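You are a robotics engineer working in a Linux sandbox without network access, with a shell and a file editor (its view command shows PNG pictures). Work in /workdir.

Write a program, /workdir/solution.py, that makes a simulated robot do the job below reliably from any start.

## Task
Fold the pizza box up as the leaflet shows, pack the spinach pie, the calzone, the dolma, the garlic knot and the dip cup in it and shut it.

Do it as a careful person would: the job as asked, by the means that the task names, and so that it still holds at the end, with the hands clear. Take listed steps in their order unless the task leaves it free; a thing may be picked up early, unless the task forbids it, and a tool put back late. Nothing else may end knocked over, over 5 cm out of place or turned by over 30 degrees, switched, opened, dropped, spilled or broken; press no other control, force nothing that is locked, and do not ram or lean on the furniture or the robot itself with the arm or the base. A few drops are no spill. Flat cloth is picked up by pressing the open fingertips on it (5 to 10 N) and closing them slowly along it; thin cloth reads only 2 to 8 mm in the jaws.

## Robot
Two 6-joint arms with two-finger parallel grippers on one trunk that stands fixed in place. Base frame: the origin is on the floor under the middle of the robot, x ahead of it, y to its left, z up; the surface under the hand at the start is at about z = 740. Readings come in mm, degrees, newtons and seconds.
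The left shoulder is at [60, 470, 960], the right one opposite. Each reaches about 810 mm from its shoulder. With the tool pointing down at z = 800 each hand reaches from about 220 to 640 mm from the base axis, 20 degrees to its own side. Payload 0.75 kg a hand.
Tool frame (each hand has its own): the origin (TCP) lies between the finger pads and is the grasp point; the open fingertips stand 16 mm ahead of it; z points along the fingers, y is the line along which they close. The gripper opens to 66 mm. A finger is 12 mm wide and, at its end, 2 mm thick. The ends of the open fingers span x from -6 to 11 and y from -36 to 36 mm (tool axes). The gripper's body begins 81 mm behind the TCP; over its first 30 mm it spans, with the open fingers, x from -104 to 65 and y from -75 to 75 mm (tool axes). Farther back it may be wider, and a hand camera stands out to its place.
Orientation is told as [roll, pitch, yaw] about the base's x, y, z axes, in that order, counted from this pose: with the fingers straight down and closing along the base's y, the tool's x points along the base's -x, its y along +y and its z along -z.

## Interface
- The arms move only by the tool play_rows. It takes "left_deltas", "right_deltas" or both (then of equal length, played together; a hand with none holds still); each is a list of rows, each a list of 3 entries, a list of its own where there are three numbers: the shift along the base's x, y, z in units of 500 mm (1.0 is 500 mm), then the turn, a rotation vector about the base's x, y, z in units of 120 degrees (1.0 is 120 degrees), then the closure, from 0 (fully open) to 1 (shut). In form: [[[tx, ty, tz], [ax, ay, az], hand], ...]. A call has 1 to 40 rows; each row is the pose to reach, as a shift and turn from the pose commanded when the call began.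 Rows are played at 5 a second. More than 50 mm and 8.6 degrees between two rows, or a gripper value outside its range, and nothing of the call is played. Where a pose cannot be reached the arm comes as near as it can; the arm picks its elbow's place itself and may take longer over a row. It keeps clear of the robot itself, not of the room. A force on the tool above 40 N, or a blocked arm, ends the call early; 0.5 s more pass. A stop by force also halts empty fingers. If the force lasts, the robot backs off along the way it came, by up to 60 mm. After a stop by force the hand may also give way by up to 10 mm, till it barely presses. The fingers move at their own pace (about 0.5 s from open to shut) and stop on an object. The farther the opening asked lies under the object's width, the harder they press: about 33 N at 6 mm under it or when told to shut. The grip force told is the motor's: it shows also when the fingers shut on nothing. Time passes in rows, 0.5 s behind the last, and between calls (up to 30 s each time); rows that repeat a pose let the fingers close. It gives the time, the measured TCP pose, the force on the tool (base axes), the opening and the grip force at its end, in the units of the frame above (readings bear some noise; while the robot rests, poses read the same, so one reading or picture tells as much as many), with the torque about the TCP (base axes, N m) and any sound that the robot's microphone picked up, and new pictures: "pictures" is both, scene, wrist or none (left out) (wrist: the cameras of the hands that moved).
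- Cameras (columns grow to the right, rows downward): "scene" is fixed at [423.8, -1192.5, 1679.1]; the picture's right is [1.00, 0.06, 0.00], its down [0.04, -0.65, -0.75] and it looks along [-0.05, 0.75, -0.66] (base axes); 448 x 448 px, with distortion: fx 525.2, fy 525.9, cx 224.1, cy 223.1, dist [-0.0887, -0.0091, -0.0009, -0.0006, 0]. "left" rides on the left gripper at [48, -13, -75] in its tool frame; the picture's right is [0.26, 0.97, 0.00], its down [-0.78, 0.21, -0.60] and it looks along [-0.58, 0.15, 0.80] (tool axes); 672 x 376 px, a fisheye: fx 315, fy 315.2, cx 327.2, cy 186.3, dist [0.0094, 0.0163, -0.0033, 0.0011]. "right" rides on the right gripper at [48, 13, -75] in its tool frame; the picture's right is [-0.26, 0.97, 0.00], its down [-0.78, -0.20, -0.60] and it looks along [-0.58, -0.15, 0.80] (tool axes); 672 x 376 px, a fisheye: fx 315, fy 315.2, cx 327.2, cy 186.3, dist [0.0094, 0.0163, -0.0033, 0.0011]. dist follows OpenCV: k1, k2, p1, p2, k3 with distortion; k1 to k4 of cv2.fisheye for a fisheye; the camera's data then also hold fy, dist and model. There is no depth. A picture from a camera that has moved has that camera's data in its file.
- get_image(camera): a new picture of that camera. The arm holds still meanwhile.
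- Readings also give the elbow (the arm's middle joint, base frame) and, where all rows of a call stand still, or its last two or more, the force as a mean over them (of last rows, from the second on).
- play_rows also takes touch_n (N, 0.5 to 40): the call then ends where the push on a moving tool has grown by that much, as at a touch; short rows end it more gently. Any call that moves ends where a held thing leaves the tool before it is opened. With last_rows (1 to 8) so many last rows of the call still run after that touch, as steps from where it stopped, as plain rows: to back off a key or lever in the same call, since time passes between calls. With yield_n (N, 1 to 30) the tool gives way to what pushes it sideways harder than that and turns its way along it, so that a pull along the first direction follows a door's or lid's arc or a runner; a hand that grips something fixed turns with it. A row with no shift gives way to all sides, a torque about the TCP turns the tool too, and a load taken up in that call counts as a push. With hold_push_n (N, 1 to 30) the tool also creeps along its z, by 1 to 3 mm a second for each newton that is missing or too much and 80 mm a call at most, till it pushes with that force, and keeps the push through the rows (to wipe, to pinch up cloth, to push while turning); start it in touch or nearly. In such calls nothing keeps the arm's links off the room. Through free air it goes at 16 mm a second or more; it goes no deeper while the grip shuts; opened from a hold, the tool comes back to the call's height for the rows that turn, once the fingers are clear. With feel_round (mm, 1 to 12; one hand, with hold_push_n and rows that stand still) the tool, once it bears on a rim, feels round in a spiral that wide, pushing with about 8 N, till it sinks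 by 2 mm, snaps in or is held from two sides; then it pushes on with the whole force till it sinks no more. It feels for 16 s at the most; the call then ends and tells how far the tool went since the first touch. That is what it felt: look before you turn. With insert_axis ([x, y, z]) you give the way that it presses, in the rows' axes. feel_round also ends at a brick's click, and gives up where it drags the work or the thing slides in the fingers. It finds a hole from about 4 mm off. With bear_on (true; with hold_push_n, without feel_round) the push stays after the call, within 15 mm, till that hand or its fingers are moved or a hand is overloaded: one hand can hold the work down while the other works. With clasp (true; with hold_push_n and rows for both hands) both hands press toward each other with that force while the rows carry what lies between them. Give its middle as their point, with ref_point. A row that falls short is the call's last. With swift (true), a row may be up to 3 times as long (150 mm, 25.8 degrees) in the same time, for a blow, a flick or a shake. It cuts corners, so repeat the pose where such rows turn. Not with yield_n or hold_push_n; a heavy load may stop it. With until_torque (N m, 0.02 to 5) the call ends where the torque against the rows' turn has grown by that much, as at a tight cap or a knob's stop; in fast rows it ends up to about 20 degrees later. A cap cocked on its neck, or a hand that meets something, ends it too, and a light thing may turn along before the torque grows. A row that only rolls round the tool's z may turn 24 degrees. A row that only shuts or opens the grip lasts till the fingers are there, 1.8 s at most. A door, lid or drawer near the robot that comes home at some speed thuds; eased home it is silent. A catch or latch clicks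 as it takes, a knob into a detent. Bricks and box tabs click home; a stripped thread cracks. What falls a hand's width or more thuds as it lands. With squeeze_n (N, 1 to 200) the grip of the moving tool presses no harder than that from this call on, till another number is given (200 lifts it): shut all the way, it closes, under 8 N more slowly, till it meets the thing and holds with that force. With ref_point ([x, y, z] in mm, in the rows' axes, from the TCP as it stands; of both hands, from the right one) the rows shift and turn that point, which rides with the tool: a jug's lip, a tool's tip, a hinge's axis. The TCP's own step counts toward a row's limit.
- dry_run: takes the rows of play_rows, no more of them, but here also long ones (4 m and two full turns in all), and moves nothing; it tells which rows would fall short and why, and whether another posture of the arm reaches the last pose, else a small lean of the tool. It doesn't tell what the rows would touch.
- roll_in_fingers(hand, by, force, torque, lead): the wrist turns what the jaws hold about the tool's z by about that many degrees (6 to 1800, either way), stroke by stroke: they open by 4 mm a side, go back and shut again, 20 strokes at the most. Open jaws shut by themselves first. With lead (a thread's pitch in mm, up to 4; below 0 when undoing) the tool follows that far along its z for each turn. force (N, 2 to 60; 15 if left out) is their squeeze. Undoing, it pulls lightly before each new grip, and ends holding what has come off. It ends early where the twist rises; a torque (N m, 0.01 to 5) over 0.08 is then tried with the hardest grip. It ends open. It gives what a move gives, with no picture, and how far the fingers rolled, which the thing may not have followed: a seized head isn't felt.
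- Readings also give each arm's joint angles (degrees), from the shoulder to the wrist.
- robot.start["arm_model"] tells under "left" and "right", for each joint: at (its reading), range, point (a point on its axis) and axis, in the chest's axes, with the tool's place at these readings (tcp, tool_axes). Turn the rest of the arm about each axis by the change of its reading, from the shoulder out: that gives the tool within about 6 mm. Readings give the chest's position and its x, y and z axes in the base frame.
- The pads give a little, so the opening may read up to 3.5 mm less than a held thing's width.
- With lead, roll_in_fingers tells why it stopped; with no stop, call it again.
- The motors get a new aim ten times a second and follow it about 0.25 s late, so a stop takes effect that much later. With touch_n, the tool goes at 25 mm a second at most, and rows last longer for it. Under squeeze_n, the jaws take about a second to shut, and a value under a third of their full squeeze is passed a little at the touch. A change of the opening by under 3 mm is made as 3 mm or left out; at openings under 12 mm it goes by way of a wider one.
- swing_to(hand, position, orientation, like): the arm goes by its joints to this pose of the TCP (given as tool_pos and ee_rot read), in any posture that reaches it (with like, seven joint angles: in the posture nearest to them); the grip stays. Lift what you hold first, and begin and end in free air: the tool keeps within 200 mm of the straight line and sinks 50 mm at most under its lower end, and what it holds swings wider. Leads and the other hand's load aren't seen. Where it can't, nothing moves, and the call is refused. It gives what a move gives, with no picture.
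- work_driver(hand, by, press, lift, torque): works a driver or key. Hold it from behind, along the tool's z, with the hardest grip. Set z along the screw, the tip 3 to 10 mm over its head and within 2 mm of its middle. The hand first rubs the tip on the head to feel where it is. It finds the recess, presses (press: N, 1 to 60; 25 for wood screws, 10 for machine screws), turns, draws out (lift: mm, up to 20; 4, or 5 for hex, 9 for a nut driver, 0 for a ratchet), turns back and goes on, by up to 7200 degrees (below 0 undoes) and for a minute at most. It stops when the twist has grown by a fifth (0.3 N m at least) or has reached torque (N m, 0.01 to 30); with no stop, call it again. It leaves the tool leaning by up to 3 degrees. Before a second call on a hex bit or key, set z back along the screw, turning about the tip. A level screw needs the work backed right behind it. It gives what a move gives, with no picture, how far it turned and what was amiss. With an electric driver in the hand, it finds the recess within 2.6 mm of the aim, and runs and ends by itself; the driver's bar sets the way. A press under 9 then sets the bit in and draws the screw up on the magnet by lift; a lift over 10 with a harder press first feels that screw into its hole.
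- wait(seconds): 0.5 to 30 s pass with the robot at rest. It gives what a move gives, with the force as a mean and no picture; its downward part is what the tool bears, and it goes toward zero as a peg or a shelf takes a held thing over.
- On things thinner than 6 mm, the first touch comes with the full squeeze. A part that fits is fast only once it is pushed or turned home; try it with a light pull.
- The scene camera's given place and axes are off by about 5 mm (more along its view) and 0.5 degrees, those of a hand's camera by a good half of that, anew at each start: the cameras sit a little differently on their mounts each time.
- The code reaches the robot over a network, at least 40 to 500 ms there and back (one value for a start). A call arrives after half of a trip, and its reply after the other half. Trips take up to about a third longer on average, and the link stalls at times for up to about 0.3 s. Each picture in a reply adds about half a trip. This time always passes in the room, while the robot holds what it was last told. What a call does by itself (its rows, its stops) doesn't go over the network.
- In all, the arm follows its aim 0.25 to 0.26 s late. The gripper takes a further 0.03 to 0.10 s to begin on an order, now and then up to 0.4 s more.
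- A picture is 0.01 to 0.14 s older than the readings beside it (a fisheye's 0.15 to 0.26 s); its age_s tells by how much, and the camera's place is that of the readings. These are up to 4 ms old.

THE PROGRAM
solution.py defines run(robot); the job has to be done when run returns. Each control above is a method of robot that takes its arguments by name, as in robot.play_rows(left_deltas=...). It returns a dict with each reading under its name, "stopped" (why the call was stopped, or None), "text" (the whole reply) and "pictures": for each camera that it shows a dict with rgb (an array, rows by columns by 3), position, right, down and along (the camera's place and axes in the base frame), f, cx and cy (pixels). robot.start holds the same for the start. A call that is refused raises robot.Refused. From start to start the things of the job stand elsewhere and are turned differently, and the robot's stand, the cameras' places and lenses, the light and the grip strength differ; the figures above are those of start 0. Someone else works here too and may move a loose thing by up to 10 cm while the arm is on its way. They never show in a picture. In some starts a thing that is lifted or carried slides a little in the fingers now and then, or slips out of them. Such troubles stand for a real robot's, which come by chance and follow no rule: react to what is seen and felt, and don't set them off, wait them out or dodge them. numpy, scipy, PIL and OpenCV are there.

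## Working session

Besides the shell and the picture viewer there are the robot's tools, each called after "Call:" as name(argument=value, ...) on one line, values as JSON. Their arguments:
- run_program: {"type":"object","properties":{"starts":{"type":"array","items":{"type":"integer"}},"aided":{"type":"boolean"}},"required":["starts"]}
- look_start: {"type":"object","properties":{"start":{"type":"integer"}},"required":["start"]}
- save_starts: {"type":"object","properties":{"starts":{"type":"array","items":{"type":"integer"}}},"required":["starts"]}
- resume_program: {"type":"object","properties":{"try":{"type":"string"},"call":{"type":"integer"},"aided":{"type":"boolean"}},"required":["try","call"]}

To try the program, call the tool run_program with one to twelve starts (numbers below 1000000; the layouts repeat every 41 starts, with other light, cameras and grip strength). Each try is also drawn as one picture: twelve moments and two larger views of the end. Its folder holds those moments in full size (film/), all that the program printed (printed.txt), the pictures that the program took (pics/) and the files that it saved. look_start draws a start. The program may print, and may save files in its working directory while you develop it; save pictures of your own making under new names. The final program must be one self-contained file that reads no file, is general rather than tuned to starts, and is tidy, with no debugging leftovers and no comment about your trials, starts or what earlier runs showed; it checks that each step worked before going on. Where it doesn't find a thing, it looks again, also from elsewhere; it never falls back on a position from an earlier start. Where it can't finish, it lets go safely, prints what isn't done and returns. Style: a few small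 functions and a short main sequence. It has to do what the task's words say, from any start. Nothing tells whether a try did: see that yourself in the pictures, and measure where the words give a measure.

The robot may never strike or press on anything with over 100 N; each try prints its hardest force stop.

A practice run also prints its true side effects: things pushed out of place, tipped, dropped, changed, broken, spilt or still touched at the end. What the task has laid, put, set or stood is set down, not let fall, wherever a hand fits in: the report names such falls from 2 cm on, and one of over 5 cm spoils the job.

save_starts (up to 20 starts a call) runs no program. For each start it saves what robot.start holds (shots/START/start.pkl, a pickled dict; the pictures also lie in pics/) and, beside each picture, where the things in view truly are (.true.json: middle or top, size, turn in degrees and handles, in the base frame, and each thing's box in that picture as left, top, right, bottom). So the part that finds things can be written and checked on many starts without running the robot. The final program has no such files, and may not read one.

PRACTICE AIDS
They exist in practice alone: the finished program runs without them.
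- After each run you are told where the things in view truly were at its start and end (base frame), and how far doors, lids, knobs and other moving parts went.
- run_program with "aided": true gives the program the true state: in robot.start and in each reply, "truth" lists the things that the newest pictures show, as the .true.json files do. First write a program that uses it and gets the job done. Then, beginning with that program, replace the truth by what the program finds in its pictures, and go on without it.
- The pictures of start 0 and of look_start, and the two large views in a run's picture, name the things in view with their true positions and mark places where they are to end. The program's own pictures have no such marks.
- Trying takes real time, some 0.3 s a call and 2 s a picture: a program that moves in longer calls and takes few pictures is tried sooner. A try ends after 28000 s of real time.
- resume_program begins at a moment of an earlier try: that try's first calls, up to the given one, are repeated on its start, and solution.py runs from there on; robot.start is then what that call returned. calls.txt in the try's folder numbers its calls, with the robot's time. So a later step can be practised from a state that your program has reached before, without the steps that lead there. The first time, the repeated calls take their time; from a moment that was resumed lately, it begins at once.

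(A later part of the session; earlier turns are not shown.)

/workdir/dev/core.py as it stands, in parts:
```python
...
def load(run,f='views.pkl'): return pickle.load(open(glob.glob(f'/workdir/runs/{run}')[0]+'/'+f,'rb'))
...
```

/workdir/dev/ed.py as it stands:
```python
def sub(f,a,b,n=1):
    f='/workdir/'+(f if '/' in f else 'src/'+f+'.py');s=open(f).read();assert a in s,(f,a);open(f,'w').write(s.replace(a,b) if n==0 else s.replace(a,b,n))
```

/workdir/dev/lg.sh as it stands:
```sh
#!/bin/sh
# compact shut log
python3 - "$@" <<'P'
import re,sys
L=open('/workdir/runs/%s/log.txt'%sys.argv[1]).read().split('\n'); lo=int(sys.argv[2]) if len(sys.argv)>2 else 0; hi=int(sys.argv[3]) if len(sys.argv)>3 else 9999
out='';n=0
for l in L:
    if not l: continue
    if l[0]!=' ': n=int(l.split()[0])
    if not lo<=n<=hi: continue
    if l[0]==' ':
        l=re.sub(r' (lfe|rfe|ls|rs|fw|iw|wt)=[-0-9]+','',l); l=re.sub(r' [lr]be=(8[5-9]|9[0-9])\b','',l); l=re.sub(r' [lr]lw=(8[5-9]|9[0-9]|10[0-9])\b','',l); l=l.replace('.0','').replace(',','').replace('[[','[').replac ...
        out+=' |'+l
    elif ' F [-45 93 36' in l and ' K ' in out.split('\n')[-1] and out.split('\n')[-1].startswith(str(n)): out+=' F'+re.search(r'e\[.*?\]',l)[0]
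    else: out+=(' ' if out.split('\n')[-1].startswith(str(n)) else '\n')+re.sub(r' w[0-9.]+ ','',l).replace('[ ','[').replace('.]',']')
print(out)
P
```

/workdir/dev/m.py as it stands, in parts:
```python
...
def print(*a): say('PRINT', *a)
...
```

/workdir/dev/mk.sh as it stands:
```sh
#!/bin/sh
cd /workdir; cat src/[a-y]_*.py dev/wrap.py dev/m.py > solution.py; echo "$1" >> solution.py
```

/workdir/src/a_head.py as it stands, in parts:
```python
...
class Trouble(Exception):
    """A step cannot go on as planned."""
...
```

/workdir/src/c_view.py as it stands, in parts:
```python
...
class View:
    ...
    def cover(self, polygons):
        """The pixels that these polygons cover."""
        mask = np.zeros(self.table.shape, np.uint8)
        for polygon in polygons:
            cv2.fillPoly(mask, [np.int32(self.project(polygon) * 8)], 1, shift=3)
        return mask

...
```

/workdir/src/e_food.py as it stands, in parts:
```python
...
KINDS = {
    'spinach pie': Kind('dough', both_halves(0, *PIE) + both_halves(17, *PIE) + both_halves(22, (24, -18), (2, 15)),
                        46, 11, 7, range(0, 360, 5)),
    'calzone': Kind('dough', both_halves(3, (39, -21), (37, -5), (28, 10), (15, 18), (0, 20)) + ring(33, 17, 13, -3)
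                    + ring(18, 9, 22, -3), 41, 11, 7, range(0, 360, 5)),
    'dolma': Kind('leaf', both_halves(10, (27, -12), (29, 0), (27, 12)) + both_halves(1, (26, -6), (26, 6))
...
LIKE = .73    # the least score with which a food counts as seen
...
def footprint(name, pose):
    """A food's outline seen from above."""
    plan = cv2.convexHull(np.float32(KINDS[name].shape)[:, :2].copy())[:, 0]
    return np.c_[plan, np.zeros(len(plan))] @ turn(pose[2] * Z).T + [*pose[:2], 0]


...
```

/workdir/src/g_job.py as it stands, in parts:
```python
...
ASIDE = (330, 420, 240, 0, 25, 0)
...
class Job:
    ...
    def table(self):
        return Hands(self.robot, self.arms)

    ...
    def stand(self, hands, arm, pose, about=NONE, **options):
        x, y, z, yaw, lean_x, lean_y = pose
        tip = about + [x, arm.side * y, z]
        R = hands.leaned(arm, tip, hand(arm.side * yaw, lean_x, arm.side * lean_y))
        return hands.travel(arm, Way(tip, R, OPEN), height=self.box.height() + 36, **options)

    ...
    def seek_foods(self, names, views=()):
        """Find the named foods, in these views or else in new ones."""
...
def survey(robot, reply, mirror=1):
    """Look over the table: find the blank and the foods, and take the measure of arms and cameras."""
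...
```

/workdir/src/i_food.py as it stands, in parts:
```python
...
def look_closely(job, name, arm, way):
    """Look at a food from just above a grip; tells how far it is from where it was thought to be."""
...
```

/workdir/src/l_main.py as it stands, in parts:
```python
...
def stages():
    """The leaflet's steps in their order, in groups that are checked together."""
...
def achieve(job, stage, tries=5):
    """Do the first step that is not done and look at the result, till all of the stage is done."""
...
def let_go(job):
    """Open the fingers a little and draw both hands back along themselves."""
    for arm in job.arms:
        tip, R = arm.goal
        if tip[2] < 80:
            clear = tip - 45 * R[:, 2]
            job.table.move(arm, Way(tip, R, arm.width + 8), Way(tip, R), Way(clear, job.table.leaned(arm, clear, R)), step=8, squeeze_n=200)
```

Call:
resume_program(try="060_start16", call=502, aided=true)

```text
start 16: the program ran to its end; ended at 1823 s after 58 calls; force stops 0; side effects: none; picture: runs/064_start16/film.png
truly, at the start (base frame, mm): pizza box middle [264.0, 84.0, 741.0], turned 171.0 degrees; spinach pie middle [300.0, 414.0, 751.0], turned 173.0 degrees; pizza box inside top [263.0, 83.0, 743.0], turned 171.0 degrees; calzone middle [526.0, 278.0, 751.0], turned 51.0 degrees; dolma middle [438.0, -219.0, 750.0], turned -84.0 degrees; garlic knot middle [301.0, -360.0, 751.0], turned 60.0 degrees; dip cup middle [436.0, 434.0, 752.0], turned 51.0 degrees; pizza box left back ear middle [360.0, -52.0, 741.0], turned to 0.0 degrees (shut 90.0, open 0.0); pizza box back wall middle [245.0, -35.0, 741.0], turned to -0.0 degrees (shut 90.0, open 0.0); pizza box left lid wing middle [333.0, -169.0, 741.0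], turned to 0.0 degrees (shut 90.0, open 0.0); pizza box left side middle [378.0, 67.0, 741.0], turned to 0.0 degrees (shut 90.0, open 0.0); pizza box lid middle [228.0, -150.0, 741.0], turned to 0.0 degrees (shut 90.0, open 0.0); pizza box left front ear middle [397.0, 188.0, 741.0], turned to -0.0 degrees (shut 90.0, open 0.0); pizza box inner wall middle [290.0, 259.0, 741.0], turned to 0.0 degrees (shut 90.0, open 0.0); pizza box wall top middle [286.0, 232.0, 741.0], turned to -0.0 degrees (shut 90.0, open 0.0); leaflet middle [656.0, -65.0, 873.0], turned -81.0 degrees
truly, at the end (base frame, mm): pizza box middle [395.0, 32.0, 741.0], turned -177.0 degrees; pizza box inside top [395.0, 31.0, 743.0], turned -177.0 degrees; pizza box wall top middle [391.0, 126.0, 791.0], turned to 90.2 degrees (shut 90.0, open 0.0); pizza box front wall middle [391.0, 129.0, 766.0], turned to 89.4 degrees (shut 90.0, open 0.0); pizza box inner wall middle [391.0, 122.0, 766.0], turned to 88.9 degrees (shut 90.0, open 0.0); pizza box lid flap middle [391.0, 117.0, 764.0], turned to 85.3 degrees (shut 90.0, open 0.0); pizza box back wall middle [399.0, -65.0, 766.0], turned to 87.6 degrees (shut 90.0, open 0.0)
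truly, parts that move: pizza box left back ear turns from 90 (shut) to 0 (open) degrees: 0 at the start, -74.3 to 157.9 on the way, 89.4 at the end; pizza box back wall turns from 90 (shut) to 0 (open) degrees: -0 at the start, -3.6 to 90.7 on the way, 87.6 at the end; pizza box left lid wing turns from 90 (shut) to 0 (open) degrees: 0 at the start, -0.3 to 164.4 on the way, 97.6 at the end; pizza box left side turns from 90 (shut) to 0 (open) degrees: 0 at the start, 0 to 159.5 on the way, 90 at the end; pizza box lid turns from 90 (shut) to 0 (open) degrees: 0 at the start, -1.4 to 94.5 on the way, 94.5 at the end; pizza box left front ear turns from 90 (shut) to 0 (open) degrees: -0 at the start, -74.3 to 147.7 on the way, 89.6 at the end; pizza box inner wall turns from 90 (shut) to 0 (open) degrees: 0 at the start, 0 to 108.6 on the way, 88.9 at the end; pizza box wall top turns from 90 (shut) to 0 (open) degrees: -0 at the start, -0 to 97.9 on the way, 90.2 at the end
```

```bash
cd /workdir; cat runs/064_start16/out.txt | cut -c1-200; dev/lg.sh 064_start16 513 553 | cut -c1-170 | grep -v "^5\(19\|20\|21\|22\)"
```

```text
502 == shut the lid
558 fit 458 0.000 [398 28 2.] [ 2.6 -4.2 -0.5] bw=89/88 lid=91/94 flap=85/85 fbe=94/89 nfe=86/90
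DONE
560 calls 161 s real

513 K [-0 -281 146] e[3 0.2 2.9] F[0 -1 3] |  lf=65 lid=13 W=27 [394 38 744] 2]
514 K [-0 -249 176] e[1.8 0.8 1.8] F[0 -1 3] |  lf=66 lid=14 W=35 [394 38 742] 0]
516 K [-0 -281 146] e[0.5 1.4 2 ] F[0 -1 3] |  lf=66 lid=7 W=31 [393 37 742] 0]
517 K [0 -306 109] e[1.8 1.7 0.1] F[-0 -2 3] |  lf=66 lid=3 W=22 [393 37 742] 0]
518 K [0 -321 76] e[2.7 2.7 2.1] F[0 0 0] |  lf=65 W=17 [394 37 741] 0]
523 K [-0 -375 60] e[-0.8 0.3 0.7] F[0 0 0] |  lf=65 W=12 [394 37 741] 0]
524 K [-0 -365 14] e[-1.9 0.9 0.1] F[0 0 0] |  lf=65 W=12 [394 37 741] 0]
525 K [-0 -306 14] e[0.4 -0.8 -0.6] F[0 0 0] |  lf=65 W=13 [394 37 741] 0]
526 K [-0 -292 46] e[-0.5 -0.1 0.1] F[-0 0 1] Fe[-0.3 -1.7 -0.7] |  lf=65 W=19 [394 37 741] 0]
527 K [-0 -276 82] e[-0.8 0.2 -0.6] F[-0 1 1] Fe[-0.4 -1.7 -0.6] |  lf=65 lid=4 W=24 [394 37 741] 0]
528 K [-0 -245 129] e[-1 0.6 -1.5] F[0 1 1] Fe[-0.4 -1.7 -0.7] |  lf=65 lid=9 W=35 [394 37 741] 0]
529 K [0 -206 156] e[-1 1.6 0.2] F[-0 2 1] Fe[-0.4 -1.7 -0.7] |  lf=65 lid=11 W=47 [394 37 741] 0]
530 K [-0 -168 80] e[-1 2.8 1.3] F[-0 2 1] Fe[-0.3 -1.9 -0.8] |  bw=45 lid=10 W=46 [394 37 741] 0]
531 K [0 -161 53] e[-2.5 5.3 2.3] F[0 3 2] Fe[-0.3 -1.9 -0.7] |  bw=45 lid=9 W=46 [394 37 741] 0]
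532 K [-0 -136 74] e[-4.7 3.2 -2.5] F[0 4 0] Fe[-0.4 -1.9 -0.7] |  bw=58 lid=7 W=60 [394 37 742] 1]
533 K [-0 -102 84] e[-6.2 3.5 -1 ] F[0 4 -2] Fe[-0.4 -1.9 -0.7] |  bw=85 lid=7 W=85 [394 37 741] 0]
534 K [0 -74 81] e[1.2 -2.7 -2.1] F[0 4 -4] Fe[-0.2 -1.9 -0.6] |  bw=91 lid=30 W=91 [394 37 741] 0]
536 K [-0 -43 96] e[0.3 -2 -4.4] F[0 2 -3] Fe[-0 -2.2 -0.7] |  bw=91 lid=49 W=91 [394 37 741] 0]
537 K [-0 -16 101] e[-0.9 -0.8 -2.2] F[0 2 -3] Fe[-0.1 -2.1 -0.7] |  bw=91 lf=65 lid=57 W=91 [394 37 741] 0]
538 K [0 3 102] e[6.5 -4.4 0.3] F[-0 1 -2] Fe[ 0.2 -1.6 -0.8] |  bw=91 lf=65 lid=59 W=91 [395 38 741] 0]
539 K [0 -1 105] e[2.7 -1.3 -1.5] F[-0 1 -2] Fe[ 0.2 -1.7 -0.7] |  bw=91 lf=65 lid=59 W=91 [395 38 741] 0]
540 F [-0 150 100] e[1 -0.7 -0.2] F[0 0 0] |  bw=91 lf=65 lid=58 W=91 [394 38 741] 0]
541 F [0 122 80] e[-0.4 -0.4 -0.8] F[0 0 0] 541 K [0 6 91] e[-1.4 0.3 -1.8] F[0 1 -2] |  lf=65 lid=68 W=92 [394 38 741] 0]
542 F [0 108 70] e[-2.4 -1.7 -0.7] F[-0 -1 0] 542 K [0 6 91] e[-1.1 1.2 -2.3] F[-0 1 -3] |  lf=66 lid=68 W=92 [394 38 741] 0]
543 F [0 97 62] e[-1.4 -0.9 -0.9] F[0 -2 0] 543 K [0 6 91] e[-0.7 1.8 -2.3] F[0 2 -3] |  lf=84 lid=68 W=92 [395 38 741] 0]
544 F [-0 87 55] e[-0.7 -3.5 -0.2] F[0 -3 0] 544 K [0 6 91] e[-1.2 2.1 -3.1] F[0 3 -4] |  lf=103 lid=70 W=91 [395 38 741] 0]
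545 F [-0 80 48] e[-0.4 -3.9 0.2] F[0 -3 0] 545 K [0 6 91] e[-4.8 4.5 -3.7] F[0 3 -4] |  lf=104 lid=76 W=86 [394 34 741] 0]
546 F [-0 80 48] e[0.5 -1.2 -3.1] F[0 -3 0] 546 K [0 10 78] e[-3.9 3 -2.6] F[-0 3 -7] |  lf=101 lid=81 W=86 [395 34 741] 0]
547 F [-0 80 48] e[-0.2 -1.3 -1.9] F[0 -2 0] 547 K [0 12 67] e[-4.3 0.9 -6.8] F[0 2 -9] |  lf=103 lid=88 W=87 [395 33 741] 0]
548 F [-0 80 48] e[0.1 -0.9 -0.8] F[-0 -2 0] 548 K [-0 13 61] e[-4.2 0.7 -5.4] F[-0 2 -11] |  lf=106 lid=90 W=87 [395 33 741] 0]
549 F [-0 88 58] e[-0.4 -1 -1.3] F[0 0 0] 549 K [-0 13 57] e[-5.3 -0.7 -10.7] F[0 1 -12] |  lf=85 lid=94 W=88 [395 32 741] 0]
550 F [0 105 75] e[0.3 -0.9 -1.5] F[0 0 0] 550 K [0 13 54] e[-5.3 0.9 -7 ] F[-0 1 -13] |  lf=88 lid=92 W=90 [395 32 741] 0]
552 K [0 13 54] e[-3 0.7 -6.4] F[0 0 0] |  lf=85 lid=94 W=88 [395 32 741] 0]
553 K [0 13 64] e[-0.1 1 0.4] F[0 0 0] |  lf=85 lid=94 W=88 [395 32 741] 0]
```

```bash
cd /workdir/dev; cat core.py | head -40; python3 - <<'E'
from ed import sub
sub('e_food', """def in_box(box""", """def is_gone(name, pose, views):
    \"\"\"Whether some picture shows the bare table where a food should be.\"\"\"
    outline = footprint(name, pose)
    core = .3 * outline.mean(0) + .7 * outline + KINDS[name].level * Z
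    return any(view.table[view.cover([core]) > 0].sum() > max(20, .85 * view.cover([core]).sum()) for view in views)


def in_box(box""")
sub('g_job', """                return views
        raise Trouble('the box is not to be seen')
""", """                break
        else:
            raise Trouble('the box is not to be seen')
        if gone := [name for name, pose in self.foods.items() if is_gone(name, pose, views)]:
            self.seek_foods(gone)
""")
sub('i_food', "def look_closely(job, name, arm, way):", "def look_closely(job, name, arm, way, least=LIKE):")
sub('i_food', "    if score < LIKE:\n        job.seek", "    if score < least:\n        job.seek")
sub('i_food', "look_closely(job, name, arm, plan.put)", "look_closely(job, name, arm, plan.put, .55)")
E
cat > w4.py <<'E'
from core import *
import glob
for run in sys.argv[1:]:
    worst = {}
    for f in sorted(glob.glob('/workdir/runs/%s/fit*.pkl' % run))[2:]:
        job, views, *_ = pickle.load(open(f, 'rb'))
        for name, pose in job.foods.items():
            o = footprint(name, pose); core = .3 * o.mean(0) + .7 * o + KINDS[name].level * Z
            for v in views:
                m = v.cover([core]) > 0
                if m.sum() > 20:
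                    s = v.table[m].mean()
                    if s > worst.get(name, (0,))[0]: worst[name] = (round(s, 2), f[-7:-4], v.carrier.name, int(m.sum()))
    print(run, worst)
E
python3 w4.py 059_start0 060_start2 060_start7 060_start12 060_start16 | sed 's/np.float64//g'
```

```text
import glob,pickle,sys,time,json
exec(''.join(open(f).read() for f in sorted(glob.glob('/workdir/src/[a-y]_*.py'))))
np.set_printoptions(suppress=True,precision=2,linewidth=200)
def truthbox(T,m=1):
    T={t['name']:t for t in T};A=[];B=[]
    if 'pizza box' in T: A.append(0j);B.append(complex(*T['pizza box']['centre'][:2]))
    for k,v in{'front wall':96.6j,'back wall':-96.7j,'left side':91.5,'right side':-91.5}.items():
        if 'pizza box '+k in T: A.append(v);B.append(complex(*T['pizza box '+k]['pivot'][:2]))
    if len(A)<2: return None
    A=np.array(A);B=np.array(B);z=((B-B.mean())*np.conj(A-A.mean())).sum();z/=abs(z);c=B.mean()-z*A.mean()
    yaw=np.degrees(np.angle(z))
    b=Box(c.real,m*c.imag,yaw if m>0 else (180-yaw+180)%360-180)
    for n in CREASES:
        k=n.replace('far','left' if m>0 else 'right').replace('near','right' if m>0 else 'left').replace('wing','lid wing').replace('flap','lid flap')
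        b.angle[n]=T.get('pizza box '+k,{}).get('now',np.nan)
    return b
def draw(view,box,reach=4,sc=1):
    im=cv2.resize(view.picture['rgb'],None,fx=sc,fy=sc,interpolation=cv2.INTER_CUBIC)
    rims=box.rims();i,o,g=match_outline(view,rims,box.faces(),reach);uv=view.project(rims[0])
    P=lambda p:tuple(int(x) for x in np.round((p+.5)*sc-.5))
    for p in uv: cv2.circle(im,P(p),0,(0,0,255),-1)
    for p,e in zip(uv[i],o): cv2.circle(im,P(p),1,(255,255,0) if abs(e)<1.2 else (255,0,0),-1)
    return im
def show(ims,cols,name='/workdir/dev/v.png'):
    h=max(i.shape[0] for i in ims);w=max(i.shape[1] for i in ims);W=np.zeros((h*-(-len(ims)//cols),w*cols,3),'u1')
    for k,i in enumerate(ims): W[k//cols*h:,k%cols*w:][:i.shape[0],:i.shape[1]]=i
    cv2.imwrite(name,W[...,::-1])
_tb=truthbox;exec(open("/workdir/dev/wrap.py").read());_f=Job.fit_box
def abbr(n): return "".join(w[0] for w in n.split())
def load(run,f='views.pkl'): return pickle.load(open(glob.glob(f'/workdir/runs/{run}')[0]+'/'+f,'rb'))
STARTS=[0,2,6,7,12,16,19,22,25,34,36,38]
def truefoods(T,box,m=1):
    "true food poses, carried into the frame in which the box is where it was fitted"
    tb=truthbox(T,m);T={t['name']:t for t in T};c,Q=box.frame();c2,Q2=tb.frame()
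    return {n:np.r_[(c+Q@Q2.T@((np.array(T[n]['centre'])-TABLE)*[1,m,1]-c2))[:2],(T[n]['yaw'] if m>0 else 180-T[n]['yaw'])+box.pose[2]-tb.pose[2]] for n in KINDS if n in T}
def ferr(n,p,t):
    k=len(KINDS[n].turns)*5;return np.r_[p[:2]-t[:2],(p[2]-t[2]+k/2)%k-k/2 if k>5 else 0]
_f=Job.fit_box
def abbr(n): return "".join(w[0] for w in n.split())
059_start0 {}
060_start2 {'calzone': ((0.0), '151', 'left', 427)}
060_start7 {}
060_start12 {'calzone': ((0.01), '108', 'right', 98), 'dolma': ((0.02), '108', 'left', 44), 'dip cup': ((0.17), '108', 'right', 70)}
060_start16 {'dip cup': ((0.75), '601', 'scene', 134), 'spinach pie': ((1.0), '601', 'left', 689), 'garlic knot': ((0.91), '601', 'right', 254)}
```

```bash
cd /workdir/dev; cat > ../src/z_run.py <<'E'
def run(robot):
    job, left = None, stages()
    try:
        job = survey(robot, robot.start)
        while left:
            achieve(job, left[0])
            del left[0]
    except (Trouble, robot.Refused) as trouble:
        print(f'Stopped: {trouble}.')
        print('Not done:', ', '.join(step.what for stage in left for step in stage if not (job and step.done(job))))
    if job:
        stand_clear(job)
E
cat >> ../src/l_main.py <<'E'


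def stand_clear(job):
    try:
        let_go(job)
        for arm in job.arms:
            job.stand(job.table, arm, ASIDE)
    except (Trouble, job.robot.Refused) as trouble:
        print(f'The hands could not be drawn back fully: {trouble}.')


E
sh mk.sh ""; python3 dry.py 7 2>&1 | tail -5 | cut -c1-200
```

```text
  File "<string>", line 1111, in bring
  File "<string>", line 820, in locate
  File "<string>", line 569, in is_gone
  File "<string>", line 569, in <genexpr>
AttributeError: 'NoneType' object has no attribute 'table'
```

Call:
run_program(starts=[1,3,6,7,12,19,22,25], aided=true)

```text
start 1: the program ran to its end; ended at 1467 s after 465 calls; force stops 1, the hardest at 44 N; side effects: none; picture: runs/065_start1/film.png
truly, at the start (base frame, mm): pizza box middle [312.0, 33.0, 741.0], turned 162.0 degrees; spinach pie middle [380.0, 446.0, 751.0], turned -88.0 degrees; pizza box inside top [312.0, 31.0, 743.0], turned 162.0 degrees; calzone middle [462.0, 265.0, 751.0], turned -83.0 degrees; dolma middle [359.0, -425.0, 750.0], turned -80.0 degrees; garlic knot middle [297.0, -418.0, 751.0], turned 87.0 degrees; dip cup middle [581.0, 339.0, 752.0], turned 62.0 degrees; pizza box left back ear middle [385.0, -118.0, 741.0], turned to 0.0 degrees (shut 90.0, open 0.0); pizza box left lid wing middle [339.0, -229.0, 741.0], turned to 0.0 degrees (shut 90.0, open 0.0); pizza box back wall middle [275.0, -82.0, 741.0], turned to -0.0 degrees (shut 90.0, open 0.0); pizza box inner wall middle [367.0, 201.0, 741.0], turned to 0.0 degrees (shut 90.0, open 0.0); pizza box left side middle [423.0, -3.0, 741.0], turned to 0.0 degrees (shut 90.0, open 0.0); pizza box wall top middle [359.0, 175.0, 741.0], turned to -0.0 degrees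 (shut 90.0, open 0.0); pizza box front wall middle [350.0, 148.0, 741.0], turned to -0.0 degrees (shut 90.0, open 0.0); pizza box lid middle [239.0, -193.0, 741.0], turned to -0.0 degrees (shut 90.0, open 0.0); pizza box right front ear middle [240.0, 185.0, 741.0], turned to -0.0 degrees (shut 90.0, open 0.0)
truly, at the end (base frame, mm): pizza box middle [391.0, 22.0, 741.0], turned -177.0 degrees; pizza box inside top [391.0, 20.0, 743.0], turned -177.0 degrees; pizza box wall top middle [386.0, 115.0, 790.0], turned to 90.8 degrees (shut 90.0, open 0.0); pizza box front wall middle [386.0, 119.0, 766.0], turned to 89.4 degrees (shut 90.0, open 0.0); pizza box inner wall middle [386.0, 111.0, 766.0], turned to 88.4 degrees (shut 90.0, open 0.0); pizza box lid flap middle [386.0, 107.0, 764.0], turned to 85.5 degrees (shut 90.0, open 0.0); pizza box back wall middle [395.0, -76.0, 766.0], turned to 87.8 degrees (shut 90.0, open 0.0)
truly, parts that move: pizza box left back ear turns from 90 (shut) to 0 (open) degrees: 0 at the start, -74.6 to 157.8 on the way, 89.6 at the end; pizza box left lid wing turns from 90 (shut) to 0 (open) degrees: 0 at the start, 0 to 168.7 on the way, 100.3 at the end; pizza box back wall turns from 90 (shut) to 0 (open) degrees: -0 at the start, -3.6 to 90.7 on the way, 87.8 at the end; pizza box inner wall turns from 90 (shut) to 0 (open) degrees: 0 at the start, -0.1 to 109.6 on the way, 88.4 at the end; pizza box left side turns from 90 (shut) to 0 (open) degrees: 0 at the start, 0 to 159.6 on the way, 90.6 at the end; pizza box wall top turns from 90 (shut) to 0 (open) degrees: -0 at the start, -0.1 to 97.6 on the way, 90.8 at the end; pizza box front wall turns from 90 (shut) to 0 (open) degrees: -0 at the start, -0 to 90.6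 on the way, 89.4 at the end; pizza box lid turns from 90 (shut) to 0 (open) degrees: -0 at the start, -1.6 to 94.5 on the way, 94.2 at the end

start 3: the program ran to its end; ended at 1580 s after 460 calls; force stops 0; side effects: none; picture: runs/065_start3/film.png
truly, at the start (base frame, mm): pizza box middle [338.0, 74.0, 741.0], turned 153.0 degrees; spinach pie middle [271.0, 463.0, 751.0], turned 150.0 degrees; pizza box inside top [337.0, 72.0, 743.0], turned 153.0 degrees; calzone middle [409.0, 364.0, 751.0], turned -114.0 degrees; dolma middle [362.0, -304.0, 750.0], turned 98.0 degrees; garlic knot middle [426.0, -322.0, 751.0], turned -26.0 degrees; dip cup middle [232.0, 301.0, 752.0], turned 157.0 degrees; pizza box left back ear middle [385.0, -87.0, 741.0], turned to 0.0 degrees (shut 90.0, open 0.0); pizza box back wall middle [282.0, -34.0, 741.0], turned to -0.0 degrees (shut 90.0, open 0.0); pizza box left lid wing middle [322.0, -189.0, 741.0], turned to 0.0 degrees (shut 90.0, open 0.0); pizza box lid middle [229.0, -137.0, 741.0], turned to 0.0 degrees (shut 90.0, open 0.0); pizza box left side middle [441.0, 20.0, 741.0], turned to 0.0 degrees (shut 90.0, open 0.0); pizza box right back ear middle [180.0, 20.0, 741.0], turned to 0.0 degrees (shut 90.0, open 0.0); pizza box right lid wing middle [133.0, -91.0, 741.0], turned to 0.0 degrees (shut 90.0, open 0.0); pizza box inner wall middle [420.0, 230.0, 741.0], turned to 0.0 degrees (shut 90.0, open 0.0); pizza box right side middle [235.0, 127.0, 741.0], turned to 0.0 degrees (shut 90.0, open 0.0)
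truly, at the end (base frame, mm): pizza box middle [394.0, 24.0, 741.0], turned -178.0 degrees; pizza box inside top [394.0, 22.0, 743.0], turned -178.0 degrees; pizza box wall top middle [390.0, 117.0, 791.0], turned to 89.3 degrees (shut 90.0, open 0.0); pizza box front wall middle [390.0, 120.0, 766.0], turned to 89.4 degrees (shut 90.0, open 0.0); pizza box lid flap middle [390.0, 109.0, 764.0], turned to 85.3 degrees (shut 90.0, open 0.0); pizza box back wall middle [398.0, -74.0, 766.0], turned to 87.6 degrees (shut 90.0, open 0.0)
truly, parts that move: pizza box left back ear turns from 90 (shut) to 0 (open) degrees: 0 at the start, -75 to 157.5 on the way, 89.7 at the end; pizza box back wall turns from 90 (shut) to 0 (open) degrees: -0 at the start, -2.6 to 90.7 on the way, 87.6 at the end; pizza box left lid wing turns from 90 (shut) to 0 (open) degrees: 0 at the start, 0 to 162.9 on the way, 96.9 at the end; pizza box lid turns from 90 (shut) to 0 (open) degrees: 0 at the start, -1.4 to 94.4 on the way, 94.4 at the end; pizza box left side turns from 90 (shut) to 0 (open) degrees: 0 at the start, 0 to 159.7 on the way, 89.9 at the end; pizza box right back ear turns from 90 (shut) to 0 (open) degrees: 0 at the start, -66.9 to 157.7 on the way, 90 at the end; pizza box right lid wing turns from 90 (shut) to 0 (open) degrees: 0 at the start, 0 to 157.4 on the way, 93.8 at the end; pizza box inner wall turns from 90 (shut) to 0 (open) degrees: 0 at the start, -1.3 to 109.3 on the way, 89.9 at the end

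start 6: the program ran to its end; ended at 1651 s after 482 calls; force stops 1, the hardest at 40 N; side effects: none; picture: runs/065_start6/film.png
truly, at the start (base frame, mm): pizza box middle [360.0, 45.0, 741.0], turned -5.0 degrees; spinach pie middle [592.0, 396.0, 751.0], turned -105.0 degrees; pizza box inside top [360.0, 47.0, 743.0], turned -5.0 degrees; calzone middle [573.0, 222.0, 751.0], turned -27.0 degrees; dolma middle [286.0, -213.0, 750.0], turned 4.0 degrees; garlic knot middle [409.0, -245.0, 751.0], turned 5.0 degrees; dip cup middle [233.0, 489.0, 752.0], turned 110.0 degrees; pizza box right lid wing middle [486.0, 276.0, 741.0], turned to 0.0 degrees (shut 90.0, open 0.0); pizza box lid flap middle [388.0, 393.0, 741.0], turned to 0.0 degrees (shut 90.0, open 0.0); pizza box lid middle [379.0, 282.0, 741.0], turned to 0.0 degrees (shut 90.0, open 0.0); pizza box front wall middle [350.0, -76.0, 741.0], turned to -0.0 degrees (shut 90.0, open 0.0); pizza box wall top middle [348.0, -103.0, 741.0], turned to -0.0 degrees (shut 90.0, open 0.0); pizza box inner wall middle [346.0, -131.0, 741.0], turned to 0.0 degrees (shut 90.0, open 0.0); pizza box right back ear middle [486.0, 156.0, 741.0], turned to 0.0 degrees (shut 90.0, open 0.0); pizza box left front ear middle [235.0, -67.0, 741.0], turned to -0.0 degrees (shut 90.0, open 0.0); pizza box right front ear middle [466.0, -86.0, 741.0], turned to -0.0 degrees (shut 90.0, open 0.0)
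truly, at the end (base frame, mm): pizza box middle [388.0, -22.0, 741.0], turned 1.0 degrees; spinach pie middle [592.0, 396.0, 751.0], turned -105.0 degrees; pizza box inside top [388.0, -20.0, 743.0], turned 1.0 degrees; calzone middle [397.0, 483.0, 751.0], turned 90.0 degrees; dolma middle [431.0, -58.0, 753.0], turned 91.0 degrees; garlic knot middle [404.0, -446.0, 751.0], turned -26.0 degrees; dip cup middle [233.0, 489.0, 752.0], turned 110.0 degrees; pizza box wall top middle [390.0, -115.0, 791.0], turned to 90.2 degrees (shut 90.0, open 0.0); pizza box lid flap middle [381.0, 315.0, 760.0], turned to 65.0 degrees (shut 90.0, open 0.0); pizza box front wall middle [390.0, -119.0, 766.0], turned to 89.4 degrees (shut 90.0, open 0.0); pizza box inner wall middle [390.0, -111.0, 766.0], turned to 89.0 degrees (shut 90.0, open 0.0); pizza box right front ear middle [452.0, -114.0, 766.0], turned to 89.6 degrees (shut 90.0, open 0.0); pizza box left front ear middle [327.0, -116.0, 766.0], turned to 89.6 degrees (shut 90.0, open 0.0); pizza box right lid wing middle [468.0, 220.0, 761.0], turned to 96.4 degrees (shut 90.0, open 0.0); pizza box lid middle [383.0, 215.0, 741.0], turned to 0.0 degrees (shut 90.0, open 0.0); pizza box left lid wing middle [297.0, 217.0, 761.0], turned to 93.0 degrees (shut 90.0, open 0.0)
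truly, parts that move: pizza box right lid wing turns from 90 (shut) to 0 (open) degrees: 0 at the start, 0 to 161.2 on the way, 96.4 at the end; pizza box lid flap turns from 90 (shut) to 0 (open) degrees: 0 at the start, -0.1 to 117.6 on the way, 65 at the end; pizza box lid turns from 90 (shut) to 0 (open) degrees: 0 at the start, -0.2 to 2 on the way, 0 at the end; pizza box front wall turns from 90 (shut) to 0 (open) degrees: -0 at the start, -0 to 90.6 on the way, 89.4 at the end; pizza box wall top turns from 90 (shut) to 0 (open) degrees: -0 at the start, -0 to 97.6 on the way, 90.2 at the end; pizza box inner wall turns from 90 (shut) to 0 (open) degrees: 0 at the start, 0 to 109.4 on the way, 89 at the end; pizza box right back ear turns from 90 (shut) to 0 (open) degrees: 0 at the start, -75.2 to 158 on the way, 93.9 at the end; pizza box left front ear turns from 90 (shut) to 0 (open) degrees: -0 at the start, -61.5 to 147.4 on the way, 89.6 at the end

start 7: the program ran to its end; ended at 1889 s after 554 calls; force stops 0; side effects: none; picture: runs/065_start7/film.png
truly, at the start (base frame, mm): pizza box middle [329.0, -4.0, 741.0], turned -159.0 degrees; spinach pie middle [297.0, 339.0, 751.0], turned -12.0 degrees; pizza box inside top [329.0, -6.0, 743.0], turned -159.0 degrees; calzone middle [447.0, 321.0, 751.0], turned 36.0 degrees; dolma middle [236.0, -330.0, 750.0], turned -56.0 degrees; garlic knot middle [285.0, -485.0, 751.0], turned 79.0 degrees; dip cup middle [531.0, 201.0, 752.0], turned -20.0 degrees; pizza box back wall middle [373.0, -117.0, 741.0], turned to -0.0 degrees (shut 90.0, open 0.0); pizza box right back ear middle [264.0, -159.0, 741.0], turned to 0.0 degrees (shut 90.0, open 0.0); pizza box lid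 middle [414.0, -226.0, 741.0], turned to 0.0 degrees (shut 90.0, open 0.0); pizza box right side middle [220.0, -46.0, 741.0], turned to 0.0 degrees (shut 90.0, open 0.0); pizza box right lid wing middle [316.0, -267.0, 741.0], turned to 0.0 degrees (shut 90.0, open 0.0); pizza box left back ear middle [480.0, -75.0, 741.0], turned to 0.0 degrees (shut 90.0, open 0.0); pizza box left lid wing middle [515.0, -190.0, 741.0], turned to 0.0 degrees (shut 90.0, open 0.0); pizza box left side middle [437.0, 38.0, 741.0], turned to 0.0 degrees (shut 90.0, open 0.0); pizza box wall top middle [275.0, 135.0, 741.0], turned to -0.0 degrees (shut 90.0, open 0.0)
truly, at the end (base frame, mm): pizza box middle [390.0, 20.0, 741.0], turned -177.0 degrees; pizza box inside top [390.0, 19.0, 743.0], turned -177.0 degrees; pizza box wall top middle [384.0, 114.0, 791.0], turned to 89.5 degrees (shut 90.0, open 0.0); pizza box front wall middle [384.0, 117.0, 766.0], turned to 89.4 degrees (shut 90.0, open 0.0); pizza box inner wall middle [385.0, 110.0, 766.0], turned to 89.7 degrees (shut 90.0, open 0.0); pizza box lid flap middle [385.0, 106.0, 764.0], turned to 85.8 degrees (shut 90.0, open 0.0); pizza box back wall middle [395.0, -77.0, 766.0], turned to 88.0 degrees (shut 90.0, open 0.0)
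truly, parts that move: pizza box back wall turns from 90 (shut) to 0 (open) degrees: -0 at the start, -2.8 to 90.8 on the way, 88 at the end; pizza box right back ear turns from 90 (shut) to 0 (open) degrees: 0 at the start, -61.7 to 158.9 on the way, 90.1 at the end; pizza box lid turns from 90 (shut) to 0 (open) degrees: 0 at the start, -1.6 to 94 on the way, 94 at the end; pizza box right side turns from 90 (shut) to 0 (open) degrees: 0 at the start, 0 to 155.6 on the way, 90 at the end; pizza box right lid wing turns from 90 (shut) to 0 (open) degrees: 0 at the start, 0 to 158.2 on the way, 94 at the end; pizza box left back ear turns from 90 (shut) to 0 (open) degrees: 0 at the start, -73.6 to 157.1 on the way, 90 at the end; pizza box left lid wing turns from 90 (shut) to 0 (open) degrees: 0 at the start, 0 to 159.3 on the way, 94.5 at the end; pizza box left side turns from 90 (shut) to 0 (open) degrees: 0 at the start, 0 to 159.3 on the way, 90 at the end

start 12: the program ran to its end; ended at 1054 s after 300 calls; force stops 0; side effects: none; picture: runs/065_start12/film.png
truly, at the start (base frame, mm): pizza box middle [384.0, 61.0, 741.0], turned -171.0 degrees; spinach pie middle [249.0, 341.0, 751.0], turned -58.0 degrees; pizza box inside top [385.0, 59.0, 743.0], turned -171.0 degrees; calzone middle [626.0, 306.0, 751.0], turned 12.0 degrees; dolma middle [325.0, -419.0, 750.0], turned 70.0 degrees; garlic knot middle [259.0, -406.0, 751.0], turned 44.0 degrees; dip cup middle [492.0, 283.0, 752.0], turned -177.0 degrees; pizza box left front ear middle [479.0, 200.0, 741.0], turned to -0.0 degrees (shut 90.0, open 0.0); pizza box inner wall middle [356.0, 235.0, 741.0], turned to 0.0 degrees (shut 90.0, open 0.0); pizza box wall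 top middle [361.0, 208.0, 741.0], turned to -0.0 degrees (shut 90.0, open 0.0); pizza box front wall middle [365.0, 181.0, 741.0], turned to -0.0 degrees (shut 90.0, open 0.0); pizza box right back ear middle [289.0, -77.0, 741.0], turned to 0.0 degrees (shut 90.0, open 0.0); pizza box right lid wing middle [318.0, -194.0, 741.0], turned to 0.0 degrees (shut 90.0, open 0.0); pizza box left side middle [499.0, 79.0, 741.0], turned to 0.0 degrees (shut 90.0, open 0.0); pizza box back wall middle [404.0, -59.0, 741.0], turned to -0.0 degrees (shut 90.0, open 0.0); pizza box lid middle [422.0, -173.0, 741.0], turned to 0.0 degrees (shut 90.0, open 0.0)
truly, at the end (base frame, mm): pizza box middle [361.0, 139.0, 741.0], turned -178.0 degrees; spinach pie middle [404.0, 463.0, 751.0], turned 0.0 degrees; pizza box inside top [361.0, 137.0, 743.0], turned -178.0 degrees; calzone middle [626.0, 306.0, 751.0], turned 12.0 degrees; dolma middle [325.0, -419.0, 750.0], turned 70.0 degrees; garlic knot middle [259.0, -406.0, 751.0], turned 44.0 degrees; dip cup middle [483.0, 448.0, 752.0], turned -146.0 degrees; pizza box wall top middle [358.0, 232.0, 791.0], turned to 85.4 degrees (shut 90.0, open 0.0); pizza box front wall middle [358.0, 236.0, 766.0], turned to 89.4 degrees (shut 90.0, open 0.0); pizza box inner wall middle [358.0, 229.0, 767.0], turned to 93.7 degrees (shut 90.0, open 0.0); pizza box right front ear middle [296.0, 231.0, 766.0], turned to 89.6 degrees (shut 90.0, open 0.0); pizza box left front ear middle [420.0, 234.0, 766.0], turned to 89.6 degrees (shut 90.0, open 0.0); pizza box lid flap middle [371.0, -210.0, 742.0], turned to 0.2 degrees (shut 90.0, open 0.0); pizza box lid middle [368.0, -98.0, 741.0], turned to -0.0 degrees (shut 90.0, open 0.0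); pizza box right side middle [270.0, 136.0, 766.0], turned to 89.8 degrees (shut 90.0, open 0.0); pizza box left side middle [452.0, 142.0, 766.0], turned to 90.0 degrees (shut 90.0, open 0.0)
truly, parts that move: pizza box left front ear turns from 90 (shut) to 0 (open) degrees: -0 at the start, -73.8 to 148.5 on the way, 89.6 at the end; pizza box inner wall turns from 90 (shut) to 0 (open) degrees: 0 at the start, 0 to 110.1 on the way, 93.7 at the end; pizza box wall top turns from 90 (shut) to 0 (open) degrees: -0 at the start, -0 to 97.8 on the way, 85.4 at the end; pizza box front wall turns from 90 (shut) to 0 (open) degrees: -0 at the start, -0 to 90.5 on the way, 89.4 at the end; pizza box right back ear turns from 90 (shut) to 0 (open) degrees: 0 at the start, -61.3 to 158 on the way, 93.9 at the end; pizza box right lid wing turns from 90 (shut) to 0 (open) degrees: 0 at the start, 0 to 0.4 on the way, 0.4 at the end; pizza box left side turns from 90 (shut) to 0 (open) degrees: 0 at the start, 0 to 159.4 on the way, 90 at the end; pizza box back wall turns from 90 (shut) to 0 (open) degrees: -0 at the start, -6.5 to 1.7 on the way, -0.1 at the end

start 19: the program ran to its end; ended at 1609 s after 464 calls; force stops 0; side effects: calzone was let fall 4 cm into its place; picture: runs/065_start19/film.png
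truly, at the start (base frame, mm): pizza box middle [448.0, 191.0, 741.0], turned 162.0 degrees; spinach pie middle [290.0, 499.0, 751.0], turned 158.0 degrees; pizza box inside top [447.0, 190.0, 743.0], turned 162.0 degrees; calzone middle [421.0, 555.0, 751.0], turned 53.0 degrees; dolma middle [439.0, -359.0, 750.0], turned 106.0 degrees; garlic knot middle [555.0, -131.0, 751.0], turned -161.0 degrees; dip cup middle [609.0, 531.0, 752.0], turned 105.0 degrees; pizza box right front ear middle [376.0, 344.0, 741.0], turned to -0.0 degrees (shut 90.0, open 0.0); pizza box inner wall middle [503.0, 359.0, 741.0], turned to 0.0 degrees (shut 90.0, open 0.0); pizza box wall top middle [495.0, 333.0, 741.0], turned to -0.0 degrees (shut 90.0, open 0.0); pizza box front wall middle [486.0, 307.0, 741.0], turned to -0.0 degrees (shut 90.0, open 0.0); pizza box right side middle [337.0, 228.0, 741.0], turned to 0.0 degrees (shut 90.0, open 0.0); pizza box left front ear middle [596.0, 271.0, 741.0], turned to -0.0 degrees (shut 90.0, open 0.0); pizza box left side middle [558.0, 155.0, 741.0], turned to 0.0 degrees (shut 90.0, open 0.0); pizza box right back ear middle [299.0, 114.0, 741.0], turned to 0.0 degrees (shut 90.0, open 0.0); pizza box back wall middle [409.0, 76.0, 741.0], turned to -0.0 degrees (shut 90.0, open 0.0)
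truly, at the end (base frame, mm): pizza box middle [396.0, 37.0, 741.0], turned 180.0 degrees; spinach pie middle [436.0, 71.0, 754.0], turned 1.0 degrees; pizza box inside top [396.0, 35.0, 743.0], turned 180.0 degrees; calzone middle [360.0, 74.0, 754.0], turned 176.0 degrees; dolma middle [435.0, -14.0, 753.0], turned -90.0 degrees; garlic knot middle [394.0, -6.0, 754.0], turned -163.0 degrees; dip cup middle [347.0, 5.0, 755.0], turned 103.0 degrees; pizza box lid flap middle [394.0, -299.0, 760.0], turned to 70.1 degrees (shut 90.0, open 0.0); pizza box right lid wing middle [309.0, -203.0, 761.0], turned to 96.3 degrees (shut 90.0, open 0.0); pizza box lid middle [394.0, -201.0, 741.0], turned to -0.0 degrees (shut 90.0, open 0.0); pizza box left lid wing middle [479.0, -204.0, 761.0], turned to 97.5 degrees (shut 90.0, open 0.0); pizza box wall top middle [397.0, 130.0, 790.0], turned to 90.8 degrees (shut 90.0, open 0.0); pizza box front wall middle [397.0, 134.0, 766.0], turned to 89.4 degrees (shut 90.0, open 0.0); pizza box inner wall middle [397.0, 126.0, 766.0], turned to 88.4 degrees (shut 90.0, open 0.0); pizza box back wall middle [395.0, -85.0, 741.0], turned to 0.0 degrees (shut 90.0, open 0.0); pizza box right back ear middle [332.0, -54.0, 765.0], turned to 93.6 degrees (shut 90.0, open 0.0)
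truly, parts that move: pizza box right front ear turns from 90 (shut) to 0 (open) degrees: -0 at the start, -55.5 to 148 on the way, 89.6 at the end; pizza box inner wall turns from 90 (shut) to 0 (open) degrees: 0 at the start, 0 to 108.9 on the way, 88.4 at the end; pizza box wall top turns from 90 (shut) to 0 (open) degrees: -0 at the start, -0 to 97.6 on the way, 90.8 at the end; pizza box front wall turns from 90 (shut) to 0 (open) degrees: -0 at the start, -0 to 90.5 on the way, 89.4 at the end; pizza box right side turns from 90 (shut) to 0 (open) degrees: 0 at the start, 0 to 153.7 on the way, 91.3 at the end; pizza box left front ear turns from 90 (shut) to 0 (open) degrees: -0 at the start, -74.3 to 148.9 on the way, 89.6 at the end; pizza box left side turns from 90 (shut) to 0 (open) degrees: 0 at the start, 0 to 159.5 on the way, 89.9 at the end; pizza box right back ear turns from 90 (shut) to 0 (open) degrees: 0 at the start, -55.5 to 157.9 on the way, 93.6 at the end

start 22: the program ran to its end; ended at 1617 s after 468 calls; force stops 0; side effects: none; picture: runs/065_start22/film.png
truly, at the start (base frame, mm): pizza box middle [337.0, -55.0, 741.0], turned -150.0 degrees; spinach pie middle [256.0, 244.0, 751.0], turned -11.0 degrees; pizza box inside top [338.0, -56.0, 743.0], turned -150.0 degrees; calzone middle [442.0, 188.0, 751.0], turned 18.0 degrees; dolma middle [503.0, -453.0, 750.0], turned 53.0 degrees; garlic knot middle [320.0, -520.0, 751.0], turned -42.0 degrees; dip cup middle [519.0, 348.0, 752.0], turned 131.0 degrees; pizza box left front ear middle [376.0, 110.0, 741.0], turned to -0.0 degrees (shut 90.0, open 0.0); pizza box back wall middle [398.0, -159.0, 741.0], turned to -0.0 degrees (shut 90.0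, open 0.0); pizza box lid middle [457.0, -260.0, 741.0], turned to 0.0 degrees (shut 90.0, open 0.0); pizza box right back ear middle [298.0, -217.0, 741.0], turned to 0.0 degrees (shut 90.0, open 0.0); pizza box right lid wing middle [367.0, -316.0, 741.0], turned to 0.0 degrees (shut 90.0, open 0.0); pizza box left side middle [438.0, 4.0, 741.0], turned to 0.0 degrees (shut 90.0, open 0.0); pizza box front wall middle [276.0, 50.0, 741.0], turned to -0.0 degrees (shut 90.0, open 0.0); pizza box wall top middle [262.0, 74.0, 741.0], turned to -0.0 degrees (shut 90.0, open 0.0); pizza box inner wall middle [248.0, 98.0, 741.0], turned to 0.0 degrees (shut 90.0, open 0.0)
truly, at the end (base frame, mm): pizza box middle [399.0, 23.0, 741.0], turned -177.0 degrees; pizza box inside top [399.0, 21.0, 743.0], turned -177.0 degrees; pizza box wall top middle [394.0, 116.0, 791.0], turned to 89.0 degrees (shut 90.0, open 0.0); pizza box front wall middle [394.0, 120.0, 766.0], turned to 89.4 degrees (shut 90.0, open 0.0); pizza box lid flap middle [394.0, 108.0, 764.0], turned to 85.4 degrees (shut 90.0, open 0.0); pizza box back wall middle [405.0, -74.0, 766.0], turned to 87.7 degrees (shut 90.0, open 0.0)
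truly, parts that move: pizza box left front ear turns from 90 (shut) to 0 (open) degrees: -0 at the start, -76 to 149.6 on the way, 89.6 at the end; pizza box back wall turns from 90 (shut) to 0 (open) degrees: -0 at the start, -2.4 to 90.7 on the way, 87.7 at the end; pizza box lid turns from 90 (shut) to 0 (open) degrees: 0 at the start, -1.5 to 94.3 on the way, 94.3 at the end; pizza box right back ear turns from 90 (shut) to 0 (open) degrees: 0 at the start, -68.5 to 158 on the way, 90 at the end; pizza box right lid wing turns from 90 (shut) to 0 (open) degrees: 0 at the start, 0 to 157.8 on the way, 93.9 at the end; pizza box left side turns from 90 (shut) to 0 (open) degrees: 0 at the start, 0 to 160 on the way, 90.2 at the end; pizza box front wall turns from 90 (shut) to 0 (open) degrees: -0 at the start, -0 to 90.6 on the way, 89.4 at the end; pizza box wall top turns from 90 (shut) to 0 (open) degrees: -0 at the start, -0.1 to 97.9 on the way, 89 at the end

start 25: the program ran to its end; ended at 1532 s after 476 calls; force stops 1, the hardest at 40 N; side effects: none; picture: runs/065_start25/film.png
truly, at the start (base frame, mm): pizza box middle [426.0, 68.0, 741.0], turned 158.0 degrees; spinach pie middle [421.0, 341.0, 751.0], turned -143.0 degrees; pizza box inside top [425.0, 67.0, 743.0], turned 158.0 degrees; calzone middle [627.0, 430.0, 751.0], turned -179.0 degrees; dolma middle [433.0, -362.0, 750.0], turned 89.0 degrees; garlic knot middle [570.0, -272.0, 751.0], turned 126.0 degrees; dip cup middle [523.0, 366.0, 752.0], turned -164.0 degrees; pizza box back wall middle [380.0, -44.0, 741.0], turned to -0.0 degrees (shut 90.0, open 0.0); pizza box right back ear middle [273.0, 0.0, 741.0], turned to 0.0 degrees (shut 90.0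, open 0.0); pizza box lid middle [337.0, -152.0, 741.0], turned to 0.0 degrees (shut 90.0, open 0.0); pizza box right lid wing middle [237.0, -115.0, 741.0], turned to 0.0 degrees (shut 90.0, open 0.0); pizza box left back ear middle [488.0, -87.0, 741.0], turned to 0.0 degrees (shut 90.0, open 0.0); pizza box right side middle [318.0, 112.0, 741.0], turned to 0.0 degrees (shut 90.0, open 0.0); pizza box left lid wing middle [434.0, -195.0, 741.0], turned to 0.0 degrees (shut 90.0, open 0.0); pizza box left side middle [533.0, 25.0, 741.0], turned to 0.0 degrees (shut 90.0, open 0.0); pizza box lid flap middle [295.0, -255.0, 741.0], turned to 0.0 degrees (shut 90.0, open 0.0)
truly, at the end (base frame, mm): pizza box middle [392.0, 19.0, 741.0], turned -177.0 degrees; pizza box wall top middle [386.0, 112.0, 791.0], turned to 88.9 degrees (shut 90.0, open 0.0); pizza box front wall middle [386.0, 115.0, 766.0], turned to 89.4 degrees (shut 90.0, open 0.0); pizza box lid flap middle [387.0, 104.0, 764.0], turned to 85.4 degrees (shut 90.0, open 0.0); pizza box back wall middle [397.0, -79.0, 766.0], turned to 87.7 degrees (shut 90.0, open 0.0)
truly, parts that move: pizza box back wall turns from 90 (shut) to 0 (open) degrees: -0 at the start, -2.2 to 90.7 on the way, 87.7 at the end; pizza box right back ear turns from 90 (shut) to 0 (open) degrees: 0 at the start, -55.8 to 158.6 on the way, 90 at the end; pizza box lid turns from 90 (shut) to 0 (open) degrees: 0 at the start, -1.8 to 94.4 on the way, 94.4 at the end; pizza box right lid wing turns from 90 (shut) to 0 (open) degrees: 0 at the start, 0 to 157.4 on the way, 93.7 at the end; pizza box left back ear turns from 90 (shut) to 0 (open) degrees: 0 at the start, -70.5 to 157.8 on the way, 90 at the end; pizza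 box right side turns from 90 (shut) to 0 (open) degrees: 0 at the start, 0 to 153.8 on the way, 89.8 at the end; pizza box left lid wing turns from 90 (shut) to 0 (open) degrees: 0 at the start, 0 to 170.3 on the way, 101.8 at the end; pizza box left side turns from 90 (shut) to 0 (open) degrees: 0 at the start, 0 to 158.4 on the way, 89.9 at the end
```

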